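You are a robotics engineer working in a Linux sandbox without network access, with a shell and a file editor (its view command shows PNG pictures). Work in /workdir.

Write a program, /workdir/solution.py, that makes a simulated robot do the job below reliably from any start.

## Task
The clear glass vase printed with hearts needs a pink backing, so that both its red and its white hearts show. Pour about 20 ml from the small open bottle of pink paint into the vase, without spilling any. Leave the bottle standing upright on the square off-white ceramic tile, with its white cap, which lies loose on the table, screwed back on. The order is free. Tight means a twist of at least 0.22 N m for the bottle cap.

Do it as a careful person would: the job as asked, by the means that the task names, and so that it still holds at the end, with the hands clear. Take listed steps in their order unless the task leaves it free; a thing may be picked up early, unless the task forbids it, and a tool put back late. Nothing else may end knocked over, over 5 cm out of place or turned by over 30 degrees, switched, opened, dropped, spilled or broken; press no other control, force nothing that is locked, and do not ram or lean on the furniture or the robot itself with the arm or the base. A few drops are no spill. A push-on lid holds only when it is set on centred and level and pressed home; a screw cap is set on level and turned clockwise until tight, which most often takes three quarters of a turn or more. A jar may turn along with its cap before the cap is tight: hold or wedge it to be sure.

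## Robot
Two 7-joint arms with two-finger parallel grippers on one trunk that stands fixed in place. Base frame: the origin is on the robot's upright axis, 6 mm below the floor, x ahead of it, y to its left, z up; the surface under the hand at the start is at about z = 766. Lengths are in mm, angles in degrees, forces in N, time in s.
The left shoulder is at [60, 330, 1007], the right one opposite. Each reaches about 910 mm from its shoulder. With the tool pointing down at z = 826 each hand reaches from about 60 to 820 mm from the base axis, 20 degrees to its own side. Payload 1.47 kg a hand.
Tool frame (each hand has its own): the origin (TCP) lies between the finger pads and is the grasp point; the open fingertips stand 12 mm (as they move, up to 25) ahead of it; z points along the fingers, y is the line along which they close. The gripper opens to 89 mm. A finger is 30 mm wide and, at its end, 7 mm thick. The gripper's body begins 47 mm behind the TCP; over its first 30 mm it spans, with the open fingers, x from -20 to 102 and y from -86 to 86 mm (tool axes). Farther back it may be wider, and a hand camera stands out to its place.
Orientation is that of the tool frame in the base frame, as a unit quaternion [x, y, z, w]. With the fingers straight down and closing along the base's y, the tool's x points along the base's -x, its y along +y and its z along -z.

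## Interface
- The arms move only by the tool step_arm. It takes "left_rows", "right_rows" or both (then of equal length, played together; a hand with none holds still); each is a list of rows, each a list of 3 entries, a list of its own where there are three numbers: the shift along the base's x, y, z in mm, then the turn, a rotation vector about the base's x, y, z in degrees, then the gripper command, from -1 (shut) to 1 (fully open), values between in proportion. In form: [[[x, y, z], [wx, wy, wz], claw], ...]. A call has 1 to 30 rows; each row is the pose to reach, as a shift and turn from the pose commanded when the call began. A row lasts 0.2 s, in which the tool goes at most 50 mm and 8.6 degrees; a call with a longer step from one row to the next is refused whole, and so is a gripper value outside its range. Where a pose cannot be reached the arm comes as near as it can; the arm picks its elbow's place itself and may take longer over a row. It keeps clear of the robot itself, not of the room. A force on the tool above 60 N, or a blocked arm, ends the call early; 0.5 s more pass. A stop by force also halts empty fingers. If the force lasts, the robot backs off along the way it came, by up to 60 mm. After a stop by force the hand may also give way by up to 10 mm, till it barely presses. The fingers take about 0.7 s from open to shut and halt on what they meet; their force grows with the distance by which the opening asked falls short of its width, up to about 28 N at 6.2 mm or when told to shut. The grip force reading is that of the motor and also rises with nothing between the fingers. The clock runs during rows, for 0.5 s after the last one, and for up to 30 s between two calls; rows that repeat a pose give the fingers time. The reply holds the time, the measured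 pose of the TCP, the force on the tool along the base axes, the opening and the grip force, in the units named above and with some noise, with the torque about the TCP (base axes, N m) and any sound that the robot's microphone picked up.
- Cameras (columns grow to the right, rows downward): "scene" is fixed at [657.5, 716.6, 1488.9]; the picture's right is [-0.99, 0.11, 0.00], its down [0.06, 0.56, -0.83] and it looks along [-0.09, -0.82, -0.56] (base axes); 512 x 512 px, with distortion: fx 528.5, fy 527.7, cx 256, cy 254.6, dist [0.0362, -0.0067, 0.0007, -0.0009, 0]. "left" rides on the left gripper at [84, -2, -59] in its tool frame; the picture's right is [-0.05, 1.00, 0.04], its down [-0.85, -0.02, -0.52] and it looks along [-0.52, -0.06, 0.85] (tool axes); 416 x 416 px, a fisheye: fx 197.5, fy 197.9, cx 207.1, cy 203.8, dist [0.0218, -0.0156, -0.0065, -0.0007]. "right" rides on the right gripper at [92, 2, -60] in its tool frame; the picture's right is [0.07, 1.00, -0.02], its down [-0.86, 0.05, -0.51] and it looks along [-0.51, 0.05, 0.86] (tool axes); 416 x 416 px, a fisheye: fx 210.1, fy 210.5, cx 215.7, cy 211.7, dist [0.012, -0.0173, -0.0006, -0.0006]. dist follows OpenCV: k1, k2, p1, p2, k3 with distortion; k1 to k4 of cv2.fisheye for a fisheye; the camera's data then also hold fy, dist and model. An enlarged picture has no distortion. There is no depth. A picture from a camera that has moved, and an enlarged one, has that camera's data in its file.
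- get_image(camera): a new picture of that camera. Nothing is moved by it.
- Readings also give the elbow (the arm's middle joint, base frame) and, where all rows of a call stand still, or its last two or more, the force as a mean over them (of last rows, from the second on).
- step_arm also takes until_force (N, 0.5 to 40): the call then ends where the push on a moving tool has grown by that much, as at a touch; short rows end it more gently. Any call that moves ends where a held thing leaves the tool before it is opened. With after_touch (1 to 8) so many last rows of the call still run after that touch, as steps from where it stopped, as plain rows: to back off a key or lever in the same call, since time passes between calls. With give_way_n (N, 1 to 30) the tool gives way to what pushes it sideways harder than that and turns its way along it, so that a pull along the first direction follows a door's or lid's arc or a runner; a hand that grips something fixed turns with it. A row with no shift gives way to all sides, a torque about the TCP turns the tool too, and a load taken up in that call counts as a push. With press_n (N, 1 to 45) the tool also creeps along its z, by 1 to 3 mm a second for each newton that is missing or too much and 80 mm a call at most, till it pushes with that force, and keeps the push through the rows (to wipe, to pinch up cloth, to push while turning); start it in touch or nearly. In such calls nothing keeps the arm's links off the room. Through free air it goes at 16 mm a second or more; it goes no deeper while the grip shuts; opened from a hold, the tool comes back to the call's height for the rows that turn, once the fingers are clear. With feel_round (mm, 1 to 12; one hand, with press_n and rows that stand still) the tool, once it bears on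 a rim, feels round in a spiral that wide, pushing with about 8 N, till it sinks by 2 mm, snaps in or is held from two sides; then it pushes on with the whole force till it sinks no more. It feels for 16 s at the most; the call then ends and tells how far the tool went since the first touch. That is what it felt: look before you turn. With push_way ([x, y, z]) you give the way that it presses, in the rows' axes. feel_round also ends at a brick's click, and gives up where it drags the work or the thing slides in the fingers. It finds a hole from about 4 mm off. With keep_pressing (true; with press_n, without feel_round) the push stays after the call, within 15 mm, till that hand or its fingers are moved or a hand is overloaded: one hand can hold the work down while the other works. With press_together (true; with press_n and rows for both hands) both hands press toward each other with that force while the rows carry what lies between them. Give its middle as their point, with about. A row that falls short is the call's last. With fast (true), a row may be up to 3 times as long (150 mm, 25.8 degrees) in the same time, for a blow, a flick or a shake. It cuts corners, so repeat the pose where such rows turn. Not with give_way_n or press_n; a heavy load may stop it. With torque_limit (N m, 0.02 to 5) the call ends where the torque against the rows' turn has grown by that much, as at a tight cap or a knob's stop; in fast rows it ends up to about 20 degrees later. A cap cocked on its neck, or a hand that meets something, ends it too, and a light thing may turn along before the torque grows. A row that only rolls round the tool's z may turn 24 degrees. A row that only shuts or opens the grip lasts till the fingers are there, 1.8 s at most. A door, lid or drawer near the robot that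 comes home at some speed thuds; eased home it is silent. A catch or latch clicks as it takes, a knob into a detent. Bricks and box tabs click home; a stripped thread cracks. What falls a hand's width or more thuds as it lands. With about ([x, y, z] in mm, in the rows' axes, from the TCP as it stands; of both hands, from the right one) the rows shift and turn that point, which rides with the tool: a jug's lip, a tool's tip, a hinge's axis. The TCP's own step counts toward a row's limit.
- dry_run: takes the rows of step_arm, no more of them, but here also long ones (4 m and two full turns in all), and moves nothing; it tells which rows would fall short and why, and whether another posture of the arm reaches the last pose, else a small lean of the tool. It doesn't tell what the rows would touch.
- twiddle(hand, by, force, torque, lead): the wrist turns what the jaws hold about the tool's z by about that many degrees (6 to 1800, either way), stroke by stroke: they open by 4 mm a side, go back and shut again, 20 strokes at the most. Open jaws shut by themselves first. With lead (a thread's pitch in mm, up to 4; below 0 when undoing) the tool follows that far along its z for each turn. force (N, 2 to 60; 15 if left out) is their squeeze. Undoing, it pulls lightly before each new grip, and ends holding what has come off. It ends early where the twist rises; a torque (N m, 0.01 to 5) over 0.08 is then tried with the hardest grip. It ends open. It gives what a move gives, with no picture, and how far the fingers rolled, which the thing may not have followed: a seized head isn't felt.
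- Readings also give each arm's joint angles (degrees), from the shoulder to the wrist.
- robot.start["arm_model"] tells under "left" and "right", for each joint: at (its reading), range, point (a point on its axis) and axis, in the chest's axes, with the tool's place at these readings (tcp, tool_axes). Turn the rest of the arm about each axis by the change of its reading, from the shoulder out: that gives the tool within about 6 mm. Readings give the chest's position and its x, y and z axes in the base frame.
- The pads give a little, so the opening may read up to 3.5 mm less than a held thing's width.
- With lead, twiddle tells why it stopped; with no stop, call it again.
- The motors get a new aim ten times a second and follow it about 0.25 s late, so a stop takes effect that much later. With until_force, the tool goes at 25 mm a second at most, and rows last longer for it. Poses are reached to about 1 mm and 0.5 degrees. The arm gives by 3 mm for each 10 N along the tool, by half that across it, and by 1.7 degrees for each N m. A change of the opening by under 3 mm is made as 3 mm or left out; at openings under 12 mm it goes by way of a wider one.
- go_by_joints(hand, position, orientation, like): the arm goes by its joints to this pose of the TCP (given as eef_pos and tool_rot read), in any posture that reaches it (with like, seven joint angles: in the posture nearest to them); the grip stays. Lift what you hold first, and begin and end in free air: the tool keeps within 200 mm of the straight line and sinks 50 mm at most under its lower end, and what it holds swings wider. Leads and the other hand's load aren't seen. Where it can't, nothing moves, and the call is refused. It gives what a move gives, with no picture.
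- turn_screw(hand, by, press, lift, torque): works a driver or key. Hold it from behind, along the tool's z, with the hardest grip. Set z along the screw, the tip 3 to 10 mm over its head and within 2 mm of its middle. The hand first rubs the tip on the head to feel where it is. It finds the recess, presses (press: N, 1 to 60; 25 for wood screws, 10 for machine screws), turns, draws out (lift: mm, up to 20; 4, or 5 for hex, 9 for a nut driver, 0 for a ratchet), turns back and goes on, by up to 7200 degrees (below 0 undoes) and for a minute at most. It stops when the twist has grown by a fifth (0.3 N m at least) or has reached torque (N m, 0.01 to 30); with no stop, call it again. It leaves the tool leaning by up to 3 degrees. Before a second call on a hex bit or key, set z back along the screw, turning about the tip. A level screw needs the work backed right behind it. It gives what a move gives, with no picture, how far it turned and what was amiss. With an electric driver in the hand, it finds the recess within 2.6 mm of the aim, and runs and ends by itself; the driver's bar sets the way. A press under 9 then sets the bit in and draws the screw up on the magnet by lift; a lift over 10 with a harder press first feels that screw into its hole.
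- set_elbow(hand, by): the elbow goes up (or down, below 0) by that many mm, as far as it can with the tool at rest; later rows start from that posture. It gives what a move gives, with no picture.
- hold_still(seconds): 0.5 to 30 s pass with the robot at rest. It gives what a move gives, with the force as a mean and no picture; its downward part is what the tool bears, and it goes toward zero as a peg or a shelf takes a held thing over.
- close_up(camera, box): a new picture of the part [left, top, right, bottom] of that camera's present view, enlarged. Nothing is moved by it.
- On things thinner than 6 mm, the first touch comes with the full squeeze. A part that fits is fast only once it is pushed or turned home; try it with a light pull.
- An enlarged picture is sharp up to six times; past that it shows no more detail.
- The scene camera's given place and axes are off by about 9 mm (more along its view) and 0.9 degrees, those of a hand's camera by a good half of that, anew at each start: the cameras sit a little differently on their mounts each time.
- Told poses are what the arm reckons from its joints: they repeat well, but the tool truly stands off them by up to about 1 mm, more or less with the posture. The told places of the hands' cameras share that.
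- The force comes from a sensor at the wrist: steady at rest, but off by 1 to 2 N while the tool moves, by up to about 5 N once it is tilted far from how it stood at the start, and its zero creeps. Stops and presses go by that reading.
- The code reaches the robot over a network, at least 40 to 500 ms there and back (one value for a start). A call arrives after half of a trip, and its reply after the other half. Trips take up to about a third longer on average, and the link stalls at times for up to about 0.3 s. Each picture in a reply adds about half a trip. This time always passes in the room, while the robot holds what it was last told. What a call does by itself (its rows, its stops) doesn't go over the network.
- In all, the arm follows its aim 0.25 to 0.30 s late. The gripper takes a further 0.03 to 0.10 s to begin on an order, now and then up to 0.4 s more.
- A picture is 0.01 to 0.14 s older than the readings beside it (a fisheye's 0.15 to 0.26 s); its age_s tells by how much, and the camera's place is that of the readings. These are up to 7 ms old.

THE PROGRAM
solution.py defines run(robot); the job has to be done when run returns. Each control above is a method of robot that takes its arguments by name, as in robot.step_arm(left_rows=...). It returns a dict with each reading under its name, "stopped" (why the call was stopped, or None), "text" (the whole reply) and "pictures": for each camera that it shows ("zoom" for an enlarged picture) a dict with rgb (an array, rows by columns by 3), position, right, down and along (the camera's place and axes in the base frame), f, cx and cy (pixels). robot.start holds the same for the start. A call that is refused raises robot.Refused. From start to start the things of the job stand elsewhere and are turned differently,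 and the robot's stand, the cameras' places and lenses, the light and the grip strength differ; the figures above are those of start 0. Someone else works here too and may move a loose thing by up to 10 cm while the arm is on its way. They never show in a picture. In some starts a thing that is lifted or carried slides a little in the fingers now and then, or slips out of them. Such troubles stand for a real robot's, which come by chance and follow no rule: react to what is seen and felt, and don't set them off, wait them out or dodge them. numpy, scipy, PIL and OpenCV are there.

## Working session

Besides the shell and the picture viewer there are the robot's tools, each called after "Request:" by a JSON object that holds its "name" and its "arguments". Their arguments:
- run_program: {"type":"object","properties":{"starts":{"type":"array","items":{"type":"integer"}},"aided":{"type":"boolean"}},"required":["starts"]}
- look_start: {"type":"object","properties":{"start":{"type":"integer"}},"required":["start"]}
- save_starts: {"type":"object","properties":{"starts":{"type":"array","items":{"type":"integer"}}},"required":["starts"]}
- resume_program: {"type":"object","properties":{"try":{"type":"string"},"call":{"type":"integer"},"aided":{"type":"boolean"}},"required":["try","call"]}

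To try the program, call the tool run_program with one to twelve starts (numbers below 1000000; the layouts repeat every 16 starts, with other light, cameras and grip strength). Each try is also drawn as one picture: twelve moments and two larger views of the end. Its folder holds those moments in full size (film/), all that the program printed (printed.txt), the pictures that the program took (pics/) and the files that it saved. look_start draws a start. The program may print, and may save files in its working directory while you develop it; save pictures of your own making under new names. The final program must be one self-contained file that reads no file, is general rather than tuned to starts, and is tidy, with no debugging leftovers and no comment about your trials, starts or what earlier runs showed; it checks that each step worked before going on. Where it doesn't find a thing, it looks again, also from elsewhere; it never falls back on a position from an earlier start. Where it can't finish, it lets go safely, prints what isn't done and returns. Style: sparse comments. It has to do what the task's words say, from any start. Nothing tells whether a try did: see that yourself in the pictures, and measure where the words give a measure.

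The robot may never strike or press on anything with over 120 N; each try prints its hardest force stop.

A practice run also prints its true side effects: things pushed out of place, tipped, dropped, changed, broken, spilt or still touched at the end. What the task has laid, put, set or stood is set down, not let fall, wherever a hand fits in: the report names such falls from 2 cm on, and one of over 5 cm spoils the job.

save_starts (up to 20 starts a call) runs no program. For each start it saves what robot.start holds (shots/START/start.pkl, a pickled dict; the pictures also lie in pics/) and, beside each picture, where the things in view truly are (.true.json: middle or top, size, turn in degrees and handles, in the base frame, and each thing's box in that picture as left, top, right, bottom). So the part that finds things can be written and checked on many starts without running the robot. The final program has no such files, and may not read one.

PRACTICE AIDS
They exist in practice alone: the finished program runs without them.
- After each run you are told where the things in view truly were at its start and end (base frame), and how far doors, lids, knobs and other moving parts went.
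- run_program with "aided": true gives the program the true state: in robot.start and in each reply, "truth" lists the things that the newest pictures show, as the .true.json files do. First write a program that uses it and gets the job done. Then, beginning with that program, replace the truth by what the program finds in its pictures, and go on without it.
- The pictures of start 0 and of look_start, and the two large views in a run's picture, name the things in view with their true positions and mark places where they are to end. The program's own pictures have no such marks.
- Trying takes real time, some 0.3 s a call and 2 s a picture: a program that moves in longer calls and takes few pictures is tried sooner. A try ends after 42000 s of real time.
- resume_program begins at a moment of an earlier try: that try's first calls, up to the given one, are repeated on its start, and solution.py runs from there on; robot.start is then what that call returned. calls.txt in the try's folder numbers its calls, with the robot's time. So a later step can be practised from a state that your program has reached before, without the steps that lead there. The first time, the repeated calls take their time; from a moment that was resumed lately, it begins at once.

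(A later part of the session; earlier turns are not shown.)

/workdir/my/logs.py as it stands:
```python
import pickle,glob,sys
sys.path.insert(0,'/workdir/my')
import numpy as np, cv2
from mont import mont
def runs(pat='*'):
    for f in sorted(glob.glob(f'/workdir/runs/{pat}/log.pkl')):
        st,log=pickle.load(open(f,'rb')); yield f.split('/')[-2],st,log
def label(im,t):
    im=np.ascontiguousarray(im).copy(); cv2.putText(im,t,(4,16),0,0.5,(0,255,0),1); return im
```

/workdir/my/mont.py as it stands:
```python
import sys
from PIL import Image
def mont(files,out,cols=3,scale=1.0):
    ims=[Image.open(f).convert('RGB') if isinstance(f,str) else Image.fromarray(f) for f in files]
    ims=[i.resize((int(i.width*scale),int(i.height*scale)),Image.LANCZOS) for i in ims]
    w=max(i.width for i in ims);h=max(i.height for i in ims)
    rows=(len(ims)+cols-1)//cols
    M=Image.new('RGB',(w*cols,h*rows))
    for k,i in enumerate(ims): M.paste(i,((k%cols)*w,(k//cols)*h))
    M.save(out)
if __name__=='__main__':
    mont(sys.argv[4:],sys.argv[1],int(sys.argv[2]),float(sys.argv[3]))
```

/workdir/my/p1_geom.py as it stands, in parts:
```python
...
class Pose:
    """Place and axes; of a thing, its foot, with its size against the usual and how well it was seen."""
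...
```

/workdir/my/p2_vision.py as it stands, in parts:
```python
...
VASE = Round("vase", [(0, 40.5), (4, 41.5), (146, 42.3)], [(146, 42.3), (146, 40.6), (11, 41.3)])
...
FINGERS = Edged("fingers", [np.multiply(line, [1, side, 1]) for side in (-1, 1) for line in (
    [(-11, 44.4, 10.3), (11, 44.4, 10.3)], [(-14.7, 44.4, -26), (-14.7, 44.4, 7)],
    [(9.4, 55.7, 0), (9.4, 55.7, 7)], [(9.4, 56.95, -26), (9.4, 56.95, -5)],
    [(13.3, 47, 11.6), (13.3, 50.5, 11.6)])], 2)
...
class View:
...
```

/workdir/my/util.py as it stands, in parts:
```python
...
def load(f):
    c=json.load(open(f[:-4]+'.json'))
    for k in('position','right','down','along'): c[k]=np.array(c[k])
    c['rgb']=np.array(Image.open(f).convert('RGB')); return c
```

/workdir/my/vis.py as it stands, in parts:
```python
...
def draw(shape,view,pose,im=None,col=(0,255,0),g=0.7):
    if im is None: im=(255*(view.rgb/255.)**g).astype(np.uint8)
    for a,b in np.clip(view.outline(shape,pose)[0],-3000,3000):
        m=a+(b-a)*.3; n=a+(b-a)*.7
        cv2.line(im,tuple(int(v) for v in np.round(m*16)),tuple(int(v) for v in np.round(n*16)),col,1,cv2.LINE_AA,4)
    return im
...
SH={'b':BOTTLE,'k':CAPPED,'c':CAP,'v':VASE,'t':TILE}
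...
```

```bash
cd /workdir && cat runs/012_start105/log.txt
```

```text
  0   0.0 > survey
  3   0.0 fit paint bottle <genexpr> measure [694.5  16.7 762. ] tilt 0.0 size 1.020 match 0.89 err [-20.5 -20.3  -6.7] 0
  5   0.0 fit vase <genexpr> measure [ 882.  -111.1  762. ] tilt 0.0 size 1.018 match 0.80 err [-20.  -29.1  -5.7] 0
  7   0.0 fit cap <genexpr> measure [ 473.3 -122.5  762. ] tilt 0.0 size 1.026 match 0.99 err
  9   0.0 fit tile <genexpr> measure [503.  104.7 762. ] tilt 0.0 size 1.039 match 0.96 err [-20.  -17.3  -7.9] 0
 14  14.0 fit fingers survey calibrate [ 701.   156.7 1110.9] tilt 134.8 size 1.000 match 0.88 err
 14  14.0 fit fingers survey calibrate [ 700.5  157.3 1111.5] tilt 134.7 size 1.000 match 0.96 err
 19  23.0 fit fingers survey calibrate [ 700.3 -114.9 1098. ] tilt 135.0 size 1.000 match 0.99 err
 19  23.0 fit fingers survey calibrate [ 700.3 -114.8 1098. ] tilt 134.9 size 1.000 match 1.00 err
 19  23.0 > take_bottle
 19  23.0 > find
 20  23.0 fit vase looks measure [904.9 -80.8 762. ] tilt 0.0 size 1.029 match 0.94 err [ 2.9  1.2 -4.9] 0
 20  23.0 > find
 21  23.0 fit paint bottle looks measure [714.6  41.8 762. ] tilt 0.0 size 1.009 match 0.93 err [-0.4  4.8 -7.1] 0
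 22  30.4 > pick
 25  33.5 fit paint bottle confirm measure [714.   38.1 762. ] tilt 0.0 size 1.021 match 0.95 err [-1.   1.1 -6.6] 0
 25  33.5 > level
 25  33.5 table 768.9 size 1.000 [770.0, 853.0]
 28  40.7 fit paint bottle confirm measure [713.8  37.  768.9] tilt 0.0 size 1.006 match 0.95 err [-1.2  0.  -0.3] 0
 28  40.7 > level
 28  40.7 table 771.7 size 0.993 [770.0, 853.0]
 31  46.8 fit paint bottle confirm measure [713.3  36.6 771.7] tilt 0.0 size 0.993 match 0.96 err [-1.7 -0.4  1.9] 0
 31  46.8 > level
 31  46.8 table 771.8 size 0.993 [770.0, 853.0]
 34  53.4 fit paint bottle g see_load [714.   38.2 831.9] tilt 1.2 size 0.993 match 0.94 err [-0.7 -0.2  2.1] 0
 36  58.1 fit paint bottle g see_load [713.2  37.9 971.8] tilt 0.4 size 0.993 match 0.97 err [-0.9 -0.4  1. ] 0
 36  58.1 > pour
 38  63.1 > find
 39  63.1 fit vase looks measure [901.7 -81.3 771.8] tilt 0.0 size 0.990 match 0.86 err [-0.3  0.7  2. ] 0
 40  63.1 fit vase confirm measure [901.1 -81.1 771.8] tilt 0.0 size 0.987 match 0.85 err [-0.9  0.9  1.8] 0
 41  63.1 fit paint bottle g see_load [924.7 -79.2 964. ] tilt 13.9 size 0.993 match 0.90 err [-1.2  0.1  2. ] 13
 44  70.8 fit paint bottle g see_load [ 922.5 -109.8  957.6] tilt 25.1 size 0.993 match 0.91 err [-0.9  0.2  1.9] 25
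 46  73.9 fit paint bottle g see_load [ 931.5 -135.6  947.9] tilt 49.7 size 0.993 match 0.89 err [-0.5  1.1  1.6] 50
 47  73.9 fit vase confirm measure [900.5 -80.5 771.8] tilt 0.0 size 0.991 match 0.88 err [-1.5  1.5  2.1] 0
 48  73.9 puddle 20.8 kept 48.0 tilt 50.0 []
 51  80.2 > back_off
 51  80.2 > put_back
 52  82.2 > set_down
 54  85.3 fit paint bottle g see_load [715.1  37.8 841.3] tilt 1.1 size 0.993 match 0.91 err [-0.6  0.4  1.5] 0
 56  88.7 fit paint bottle g see_load [714.5  37.4 797.2] tilt 1.1 size 0.993 match 0.92 err [-1.1 -0.1  2.4] 0
 58  94.9 STOP step_arm stopped in row 14 (right hand): the force on the tool changed by as much as was asked; the [710.8, 36.4, 823.5] 32.0 88.7
 61 100.9 > take_bottle
 61 100.9 > find
 62 100.9 fit vase looks measure [901.3 -81.2 771.8] tilt 0.0 size 0.986 match 0.92 err [-0.7  0.8  1.8] 0
 62 100.9 > find
 63 100.9 fit paint bottle looks measure [714.6  37.9 771.8] tilt 0.0 size 0.990 match 0.95 err [-0.4  0.9  1.9] 0
 64 106.5 > pick
 67 108.8 fit paint bottle confirm measure [714.3  38.1 771.8] tilt 0.0 size 0.990 match 0.96 err [-0.7  1.1  1.8] 0
 67 108.8 > level
 67 108.8 table 768.3 size 1.000 [770.0, 853.0]
 70 116.7 fit paint bottle confirm measure [714.5  37.5 768.3] tilt 0.0 size 1.008 match 0.96 err [-0.5  0.5 -0.9] 0
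 70 116.7 > level
 70 116.7 table 772.0 size 0.991 [770.0, 853.0]
 73 123.0 fit paint bottle confirm measure [713.8  37.2 772. ] tilt 0.0 size 0.992 match 0.94 err [-1.2  0.2  2.2] 0
 73 123.0 > level
 73 123.0 table 772.4 size 0.990 [770.0, 853.0]
 76 129.6 fit paint bottle g see_load [715.2  37.4 832.5] tilt 1.1 size 0.990 match 0.94 err [-0.5  0.   2.6] 0
 78 133.8 fit paint bottle g see_load [714.3  37.1 972.1] tilt 0.3 size 0.990 match 0.94 err [-0.8 -0.   2.2] 0
 78 133.8 > pass_to_left
 82 143.5 fit paint bottle g see_load [575.6 -60.3 972. ] tilt 0.3 size 0.990 match 0.95 err [-0.5 -0.5  2.1] 0
 84 148.0 fit paint bottle g see_load [575.9 -60.  972.2] tilt 0.3 size 0.990 match 0.93 err [-1.1 -0.2  2.3] 0
 89 157.3 fit paint bottle g see_load [574.7 -57.5 970.4] tilt 1.4 size 0.990 match 0.62 err [-0.6  1.7  0.4] 0
 89 157.3 > close_bottle
 89 157.3 > bring_cap
 91 164.1 > find
 92 164.1 fit cap looks measure [501.6 -98.1 772.4] tilt 0.0 size 1.002 match 0.83 err [-0.4 -0.1  2.4] 0
 92 164.1 > pick
 95 167.6 fit cap confirm measure [502.4 -97.4 772.4] tilt 0.0 size 1.000 match 1.00 err [0.4 0.6 2.4] 0
 98 174.6 fit cap confirm measure [502.3 -97.5 772.4] tilt 0.0 size 0.993 match 0.99 err [0.3 0.5 2.3] 0
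101 180.4 fit cap confirm measure [503.2 -97.9 772.4] tilt 0.0 size 0.980 match 0.93 err [1.2 0.1 2.1] 0
104 186.2 fit cap g see_load [503.  -97.1 832.6] tilt 1.4 size 0.980 match 0.96 err [0.8 0.7 2.4] 0
106 190.0 fit cap g see_load [503.1 -97.2 972.5] tilt 0.5 size 0.980 match 0.92 err [1.  0.7 2.3] 0
109 195.8 fit paint bottle g see_load [574.6 -57.5 970.7] tilt 1.5 size 0.990 match 0.62 err [-0.9  1.6  0.7] 0
110 195.8 fit cap g see_load [ 575.2  -60.4 1093.3] tilt 0.7 size 0.980 match 0.92 err [0.1 0.6 3.1] 0
112 199.0 fit cap g see_load [ 575.1  -60.6 1079.8] tilt 1.8 size 0.980 match 0.88 err [0.5 0.3 2.6] 1
114 203.6 STOP step_arm stopped in row 7 (right hand): the force on the tool changed by as much as was asked; the  [574.8, -60.1, 1082.1] 26.9 32.3
115 251.6 STOP twiddle the twist at the wrist rose to the torque asked for [575.2, -60.3, 1077.6] 40.1 32.3
115 251.6 twiddle {'fingers rolled': 605.0} [575.2, -60.3, 1077.6]
118 254.5 fit capped bottle g see_load [575.4 -59.1 968.4] tilt 0.3 size 0.990 match 0.84 err [-0.4  0.1  0.5] 0
118 254.5 > stand_on_tile
118 254.5 > pass_to_right
120 257.6 fit capped bottle g see_load [575.4 -59.1 968.4] tilt 0.4 size 0.990 match 0.70 err [-0.5  0.1  0.5] 0
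127 274.6 > find
128 274.6 fit tile looks measure [519.1 124.4 772.4] tilt 0.0 size 0.996 match 0.96 err [-3.9  2.4  2.3] 0
130 277.4 fit capped bottle g see_load [519.6 123.5 971.9] tilt 0.5 size 0.990 match 0.89 err [-0.4  0.2  1.9] 0
132 280.5 fit tile confirm measure [519.4 123.5 772.4] tilt 0.0 size 1.000 match 0.96 err [-3.6  1.5  2.4] 0
133 280.5 fit capped bottle g see_load [518.6 125.7 971.8] tilt 0.6 size 0.990 match 0.87 err [-0.3  0.4  1.9] 0
135 284.2 fit tile confirm measure [519.2 123.8 772.4] tilt 0.0 size 0.998 match 0.97 err [-3.8  1.8  2.3] 0
136 284.2 fit capped bottle g see_load [519.2 121.7 882.2] tilt 1.2 size 0.990 match 0.90 err [-0.4 -0.5  2.3] 0
138 287.4 fit tile confirm measure [519.1 123.6 772.4] tilt 0.0 size 0.998 match 0.81 err [-3.9  1.6  2.3] 0
138 287.4 > set_down
140 289.1 fit capped bottle g see_load [517.3 121.7 847.5] tilt 2.1 size 0.990 match 0.90 err [-0.8 -1.1  2.6] 0
142 291.9 fit capped bottle g see_load [520.2 123.9 803.5] tilt 1.0 size 0.990 match 0.85 err [-0.2  0.2  2.6] 0
144 297.5 STOP step_arm stopped in row 14 (right hand): the force on the tool changed by as much as was asked; the [519.7, 125.0, 839.9] 32.0 88.4
148 303.5 fit tile confirm measure [519.1 123.7 772.4] tilt 0.0 size 0.997 match 0.88 err [-3.9  1.7  2.3] 0
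149 303.5 fit capped bottle <genexpr> measure [520.  124.5 779. ] tilt 0.0 size 0.998 match 0.97 err [0.  0.5 3.4] 0
```

View /workdir/runs/012_start105/film.png

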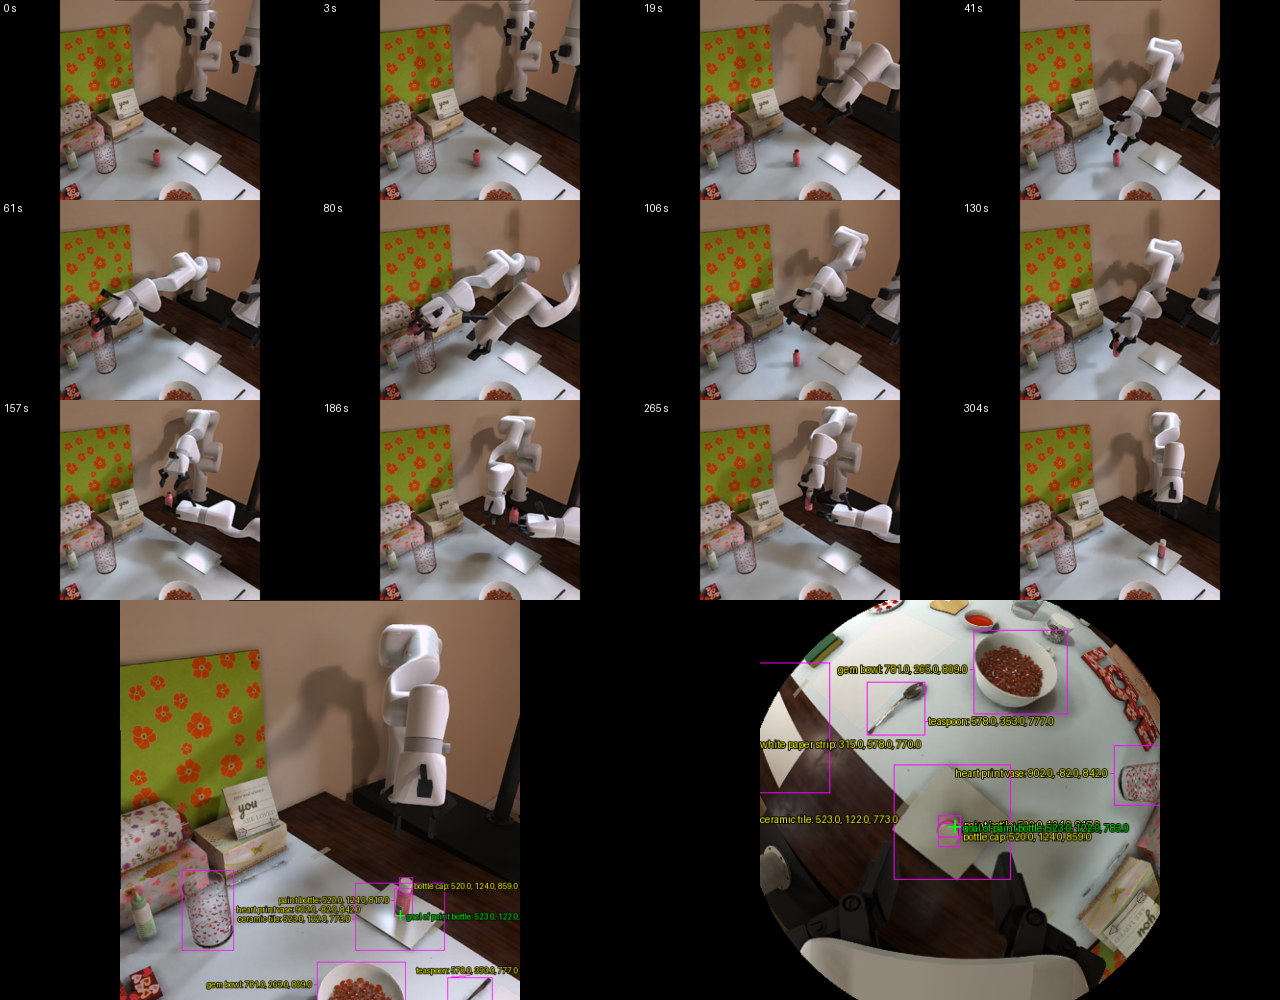

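```bash
cd /workdir/my && cat >> vis.py <<'EOF'
def fits(pat):
    for f in sorted(glob.glob(f'/workdir/runs/{pat}/fits.pkl')):
        for e in pickle.load(open(f,'rb')):
            e['run']=f.split('/')[-2]; e['views']=[]
            for lens,p,R,w in e['pics']:
                v=View(lens,Pose(),w); v.pose=Pose(p,R); e['views'].append(v)
            e['v']=e['views'][0]; e['pose']=Pose(**e['pose']); e['shape']={s.name:s for s in(*SH.values(),FINGERS)}.get(e['kind'],VASE)
            if 'guess' in e: e['guess']=Pose(**e['guess'])
            yield e
EOF
cat > show.py <<'EOF'
from vis import *
ims=[label(cv2.resize(draw(e['shape'],e['v'],e['pose']),(416,416)),'%s %d %.2f'%(e['run'][4:],e['n'],e['pose'].match)) for e in fits(sys.argv[1]) if eval(sys.argv[2],{**e,'e':e})]
print(len(ims)); mont(ims[:int(sys.argv[5]) if len(sys.argv)>5 else 20],'a.png',int(sys.argv[3]),float(sys.argv[4]))
EOF
python show.py 012_start105 'n in (39,48,89,112,118,138)' 3 1.0
```

```text
6
```

View /workdir/my/a.png

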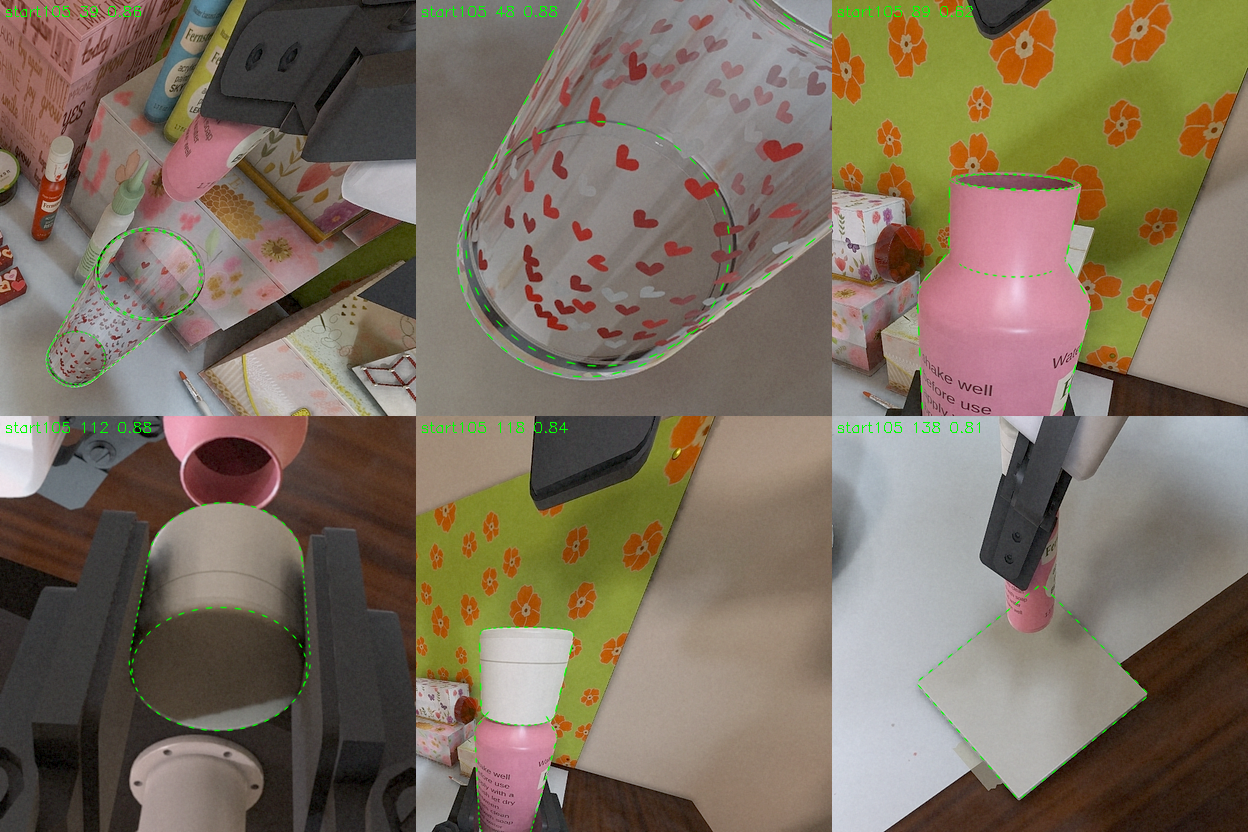

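```bash
cd /workdir/my && sed -n 108,118p ../runs/012_start105/calls.txt | cut -c1-200; cat p1_geom.py p2_vision.py p3_arm.py - > ../solution.py <<'EOF'
def run(robot):
    rd=dict(robot.start); print(rd['right_eef_pos'],rd['left_eef_pos'])
    z=[[0,0,0],[0,0,0],-1]
    r=robot.step_arm(right_rows=[z]*5,press_n=6,feel_round=4); print(r['text'])
    robot.close_up(camera='left',box=[110,0,310,200])
    r=robot.twiddle(hand='right',by=900,force=25,torque=0.28,lead=2.5); print(r['text'])
    robot.close_up(camera='left',box=[110,0,310,200])
EOF
```

```text
108 195.9 s close_up
109 197.0 s close_up
110 199.0 s step_arm
111 199.2 s close_up
112 201.4 s step_arm
113 203.6 s step_arm
114 251.6 s twiddle
115 252.9 s step_arm
116 254.5 s step_arm
117 254.6 s close_up
118 257.6 s step_arm
```

Request:
{"name": "resume_program", "arguments": {"try": "012_start105", "call": 114, "aided": true}}

```text
start 105: the program ran to its end; ended at 289 s after 4 calls; force stops 0; side effects: paint pink is still touched; picture: runs/013_start105/film.png
truly, at the start (base frame, mm): paint bottle middle [715.0, 37.0, 811.0], turned -62.0 degrees; heart print vase middle [902.0, -82.0, 842.0], turned 86.0 degrees; ceramic tile middle [523.0, 122.0, 773.0], turned -80.0 degrees
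truly, at the end (base frame, mm): paint bottle middle [576.0, -60.0, 1009.0], turned -50.0 degrees; heart print vase middle [902.0, -82.0, 842.0], turned 86.0 degrees; ceramic tile middle [523.0, 122.0, 773.0], turned -80.0 degrees; string art plaque middle [679.0, -291.0, 923.0], turned 180.0 degrees; butterfly box flap middle [699.0, -244.0, 826.0], turned to -0.0 degrees (shut 0.0, open 95.0); paint brush middle [718.0, -206.0, 774.0], turned 1.0 degrees; butterfly box lid middle [708.0, -318.0, 855.0], turned to -0.0 degrees (shut 0.0, open 115.0); butterfly box middle [708.0, -316.0, 812.0], turned -173.0 degrees; bottle cap middle [807.0, 141.0, 782.0], turned 74.0 degrees; round bead case middle [862.0, -336.0, 909.0], turned -83.0 degrees; gem bowl middle [781.0, 265.0, 809.0], turned -77.0 degrees; bead case lid middle [865.0, -360.0, 928.0], turned to -0.0 degrees (shut 0.0, open 130.0)
truly, parts that move: butterfly box flap turns from 0 (shut) to 95 (open) degrees: -0 at the start, -0 to -0 on the way, -0 at the end; butterfly box lid turns from 0 (shut) to 115 (open) degrees: -0 at the start, -0 to -0 on the way, -0 at the end; bead case lid turns from 0 (shut) to 130 (open) degrees: -0 at the start, -0 to -0 on the way, -0 at the end; rose print box flap turns from 0 (shut) to 95 (open) degrees: 0 at the start, 0 to 0 on the way, 0 at the end; rose print box lid turns from 0 (shut) to 115 (open) degrees: -0 at the start, -0 to -0 on the way, -0 at the end
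[575.6, -57.6, 1082.4] [573.9, -56.3, 979.4]
clock: 251.2
left_eef_pos: [572.3, -58.0, 978.1]
left_tool_rot: [0.607, -0.366, 0.606, 0.362]
left_contact_force: [-2.5, -3.0, -5.3]
left_mean force: [0.24, 0.01, -5.52]
left_torque: [0.28, -0.03, 0.01]
left_finger_gap: 32.3
left_gripper_force: 27.8
left_joint angles: [-37.7, 90.1, 83.9, 129.5, -11.2, -30.3, -81.7]
left_elbow: [323.7, 468.0, 1001.0]
right_eef_pos: [574.7, -62.4, 1073.7]
right_tool_rot: [0.914, 0.405, 0.004, -0.003]
right_contact_force: [2.2, 2.3, 5.5]
right_mean force: [-0.64, -0.4, 5.3]
right_torque: [0.13, -0.06, -0.03]
right_finger_gap: 0.0
right_gripper_force: 21.7
right_joint angles: [21.0, 21.7, 8.7, 71.4, -2.9, 86.7, -18.6]
right_elbow: [202.9, -267.1, 1260.0]
right joints allow a turn about the tool's z of: [200.0, -160.0]
the right tool went since the first touch: [-1.0, -5.1, 1.1]
chest position: [-0.1, 0.0, 1006.9]
chest axes: [[1.0, 0.0, 0.0], [0.0, 1.0, 0.0], [0.0, 0.0, 1.0]]
clock: 288.8
left_eef_pos: [573.6, -56.5, 979.2]
left_tool_rot: [0.608, -0.363, 0.607, 0.362]
left_contact_force: [-0.2, -0.7, -0.7]
left_mean force: [0.05, -0.85, -1.23]
left_torque: [0.05, 0.09, 0.02]
left_finger_gap: 32.3
left_gripper_force: 27.8
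left_joint angles: [-37.8, 90.2, 84.1, 129.4, -11.2, -30.2, -81.5]
left_elbow: [323.0, 468.1, 1000.8]
right_eef_pos: [575.4, -60.6, 1075.1]
right_tool_rot: [0.914, 0.406, -0.004, 0.001]
right_contact_force: [-0.4, 0.1, 0.3]
right_mean force: [-0.64, 0.44, 0.9]
right_torque: [0.06, -0.02, -0.02]
right_finger_gap: 0.0
right_gripper_force: 22.4
right_joint angles: [19.8, 23.4, 11.1, 68.6, -4.5, 88.9, -17.8]
right_elbow: [211.1, -265.1, 1254.8]
chest position: [-0.1, 0.0, 1006.9]
chest axes: [[1.0, 0.0, 0.0], [0.0, 1.0, 0.0], [0.0, 0.0, 1.0]]
fingers rolled: 360.0
strokes: 3
stopped: the grip shut on nothing
```

```bash
cd /workdir && tail -8 runs/013_start105/calls.txt; ls runs/013_start105/pics runs/013_start105/film; python my/mont.py my/a.png 4 0.8 $(ls runs/013_start105/pics/*.png) $(ls runs/013_start105/film/*.png | head -3)
```

```text
111 196.5 s close_up
112 198.7 s step_arm
113 200.8 s step_arm
114 233.3 s twiddle
115 251.2 s step_arm
116 251.4 s close_up
117 288.8 s twiddle
118 289.0 s close_up
runs/013_start105/film:
00_0s.png
01_19s.png
02_41s.png
03_53s.png
04_74s.png
05_91s.png
06_108s.png
07_129s.png
08_155s.png
09_174s.png
10_233s.png
11_289s.png

runs/013_start105/pics:
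146_zoom.json
146_zoom.png
149_zoom.json
149_zoom.png
```

View /workdir/my/a.png

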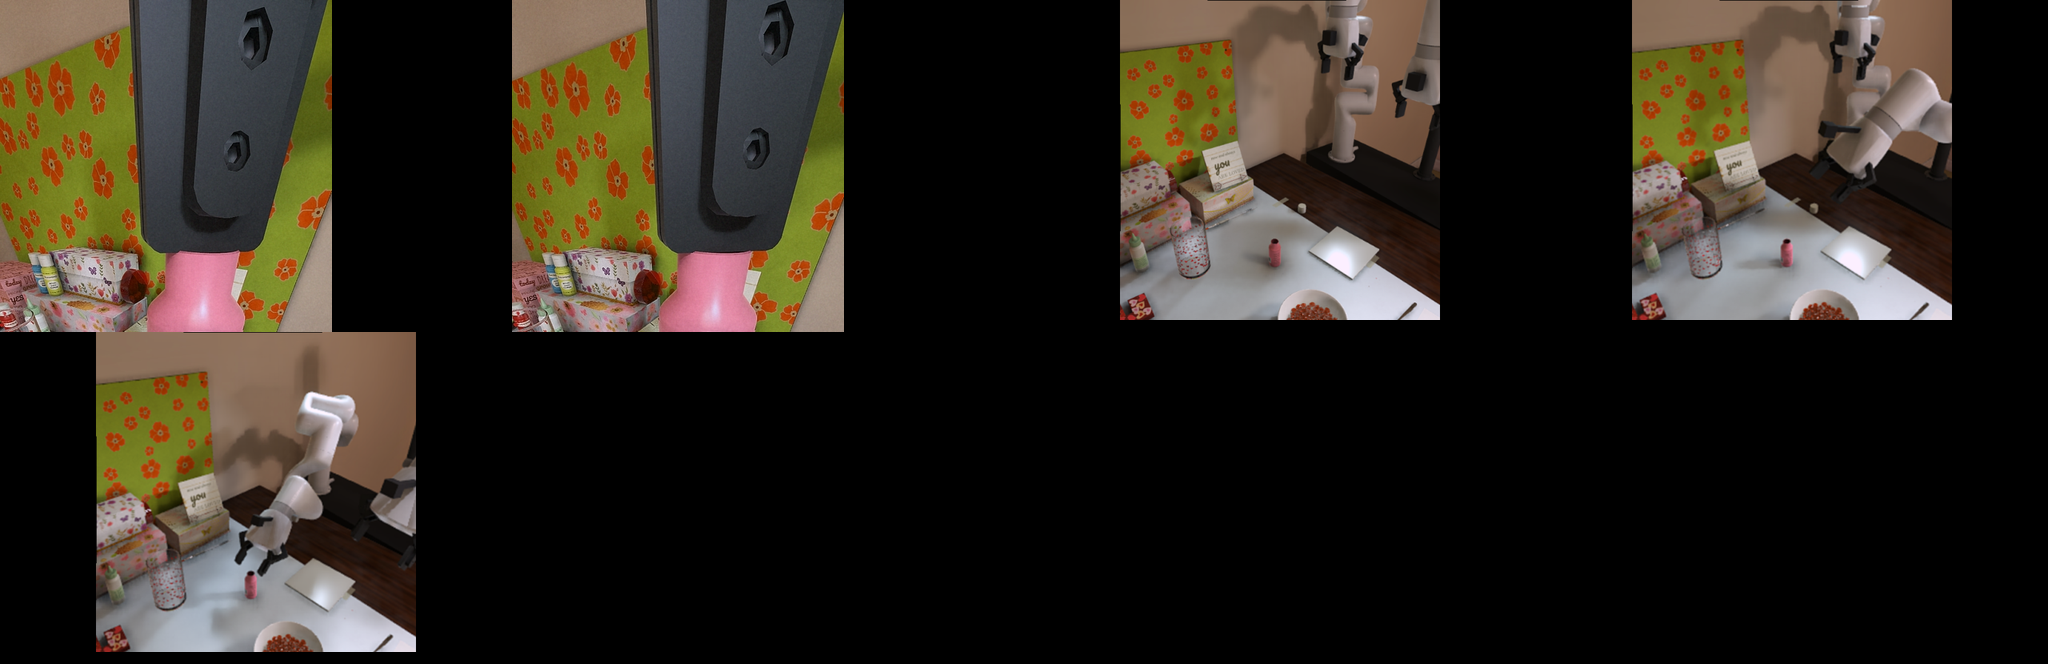

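Request:
{"name": "resume_program", "arguments": {"try": "012_start105", "call": 113, "aided": true}}

```text
start 105: the program ran to its end; ended at 248 s after 4 calls; force stops 0; side effects: paint pink is still touched; picture: runs/014_start105/film.png
truly, at the start (base frame, mm): paint bottle middle [715.0, 37.0, 811.0], turned -62.0 degrees; heart print vase middle [902.0, -82.0, 842.0], turned 86.0 degrees; ceramic tile middle [523.0, 122.0, 773.0], turned -80.0 degrees
truly, at the end (base frame, mm): paint bottle middle [576.0, -60.0, 1006.0], turned -51.0 degrees; heart print vase middle [902.0, -82.0, 842.0], turned 86.0 degrees; ceramic tile middle [523.0, 122.0, 773.0], turned -80.0 degrees; bottle cap middle [576.0, -61.0, 1048.0], turned -132.0 degrees; string art plaque middle [679.0, -291.0, 923.0], turned 180.0 degrees; butterfly box flap middle [699.0, -244.0, 826.0], turned to -0.0 degrees (shut 0.0, open 95.0); paint brush middle [718.0, -206.0, 774.0], turned 1.0 degrees; butterfly box lid middle [708.0, -318.0, 855.0], turned to -0.0 degrees (shut 0.0, open 115.0); butterfly box middle [708.0, -316.0, 812.0], turned -173.0 degrees; round bead case middle [862.0, -336.0, 909.0], turned -83.0 degrees; gem bowl middle [781.0, 265.0, 809.0], turned -77.0 degrees; bead case lid middle [865.0, -360.0, 928.0], turned to -0.0 degrees (shut 0.0, open 130.0)
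truly, parts that move: butterfly box flap turns from 0 (shut) to 95 (open) degrees: -0 at the start, -0 to -0 on the way, -0 at the end; butterfly box lid turns from 0 (shut) to 115 (open) degrees: -0 at the start, -0 to -0 on the way, -0 at the end; bead case lid turns from 0 (shut) to 130 (open) degrees: -0 at the start, -0 to -0 on the way, -0 at the end; rose print box flap turns from 0 (shut) to 95 (open) degrees: 0 at the start, 0 to 0 on the way, 0 at the end; rose print box lid turns from 0 (shut) to 115 (open) degrees: -0 at the start, -0 to -0 on the way, -0 at the end
[574.9, -59.7, 1082.0] [573.8, -56.4, 979.4]
clock: 210.1
left_eef_pos: [573.9, -56.5, 977.6]
left_tool_rot: [0.608, -0.365, 0.606, 0.36]
left_contact_force: [0.0, -1.0, -1.3]
left_mean force: [0.01, -0.46, -5.17]
left_torque: [0.16, 0.11, -0.04]
left_finger_gap: 32.3
left_gripper_force: 27.7
left_joint angles: [-37.8, 90.0, 83.9, 129.4, -11.1, -30.2, -81.7]
left_elbow: [322.9, 468.1, 1000.9]
right_eef_pos: [577.4, -61.6, 1072.0]
right_tool_rot: [0.97, 0.242, 0.0, -0.015]
right_contact_force: [0.1, 0.1, 1.0]
right_mean force: [-0.13, 0.12, 4.75]
right_torque: [0.07, -0.02, -0.01]
right_finger_gap: 26.9
right_gripper_force: 27.7
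right_joint angles: [25.6, 22.1, 1.5, 70.9, 1.0, 86.6, -1.0]
right_elbow: [202.8, -260.1, 1259.1]
right joints allow a turn about the tool's z of: [180.0, -180.0]
the right tool went since the first touch: [2.2, -1.9, -7.6]
chest position: [0.0, 0.0, 1006.9]
chest axes: [[1.0, 0.0, -0.0001], [0.0, 1.0, 0.0], [0.0001, 0.0, 1.0]]
stopped in row 5 (right hand): it sank and bears again, or is held from two sides; the commanded pose is now the measured one
clock: 248.1
left_eef_pos: [573.8, -56.7, 976.7]
left_tool_rot: [0.608, -0.365, 0.606, 0.361]
left_contact_force: [-0.4, -0.3, 0.3]
left_mean force: [-0.51, -0.2, 0.19]
left_torque: [0.06, 0.08, 0.03]
left_finger_gap: 32.3
left_gripper_force: 28.4
left_joint angles: [-37.8, 90.2, 83.8, 129.4, -11.3, -30.2, -81.7]
left_elbow: [322.9, 468.9, 1000.1]
right_eef_pos: [575.2, -61.2, 1067.9]
right_tool_rot: [0.984, -0.176, 0.002, -0.013]
right_contact_force: [-0.1, -0.3, -0.3]
right_mean force: [0.1, -0.33, -0.38]
right_torque: [0.04, 0.0, -0.01]
right_finger_gap: 40.1
right_gripper_force: 0.0
right_joint angles: [26.4, 20.8, 0.9, 73.6, 0.7, 84.5, 47.5]
right_elbow: [196.8, -261.0, 1261.9]
chest position: [-0.1, 0.0, 1006.9]
chest axes: [[1.0, 0.0, 0.0], [0.0, 1.0, 0.0], [0.0, 0.0, 1.0]]
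fingers rolled: 457.0
strokes: 5
stopped: the twist at the wrist rose to the torque asked for
```

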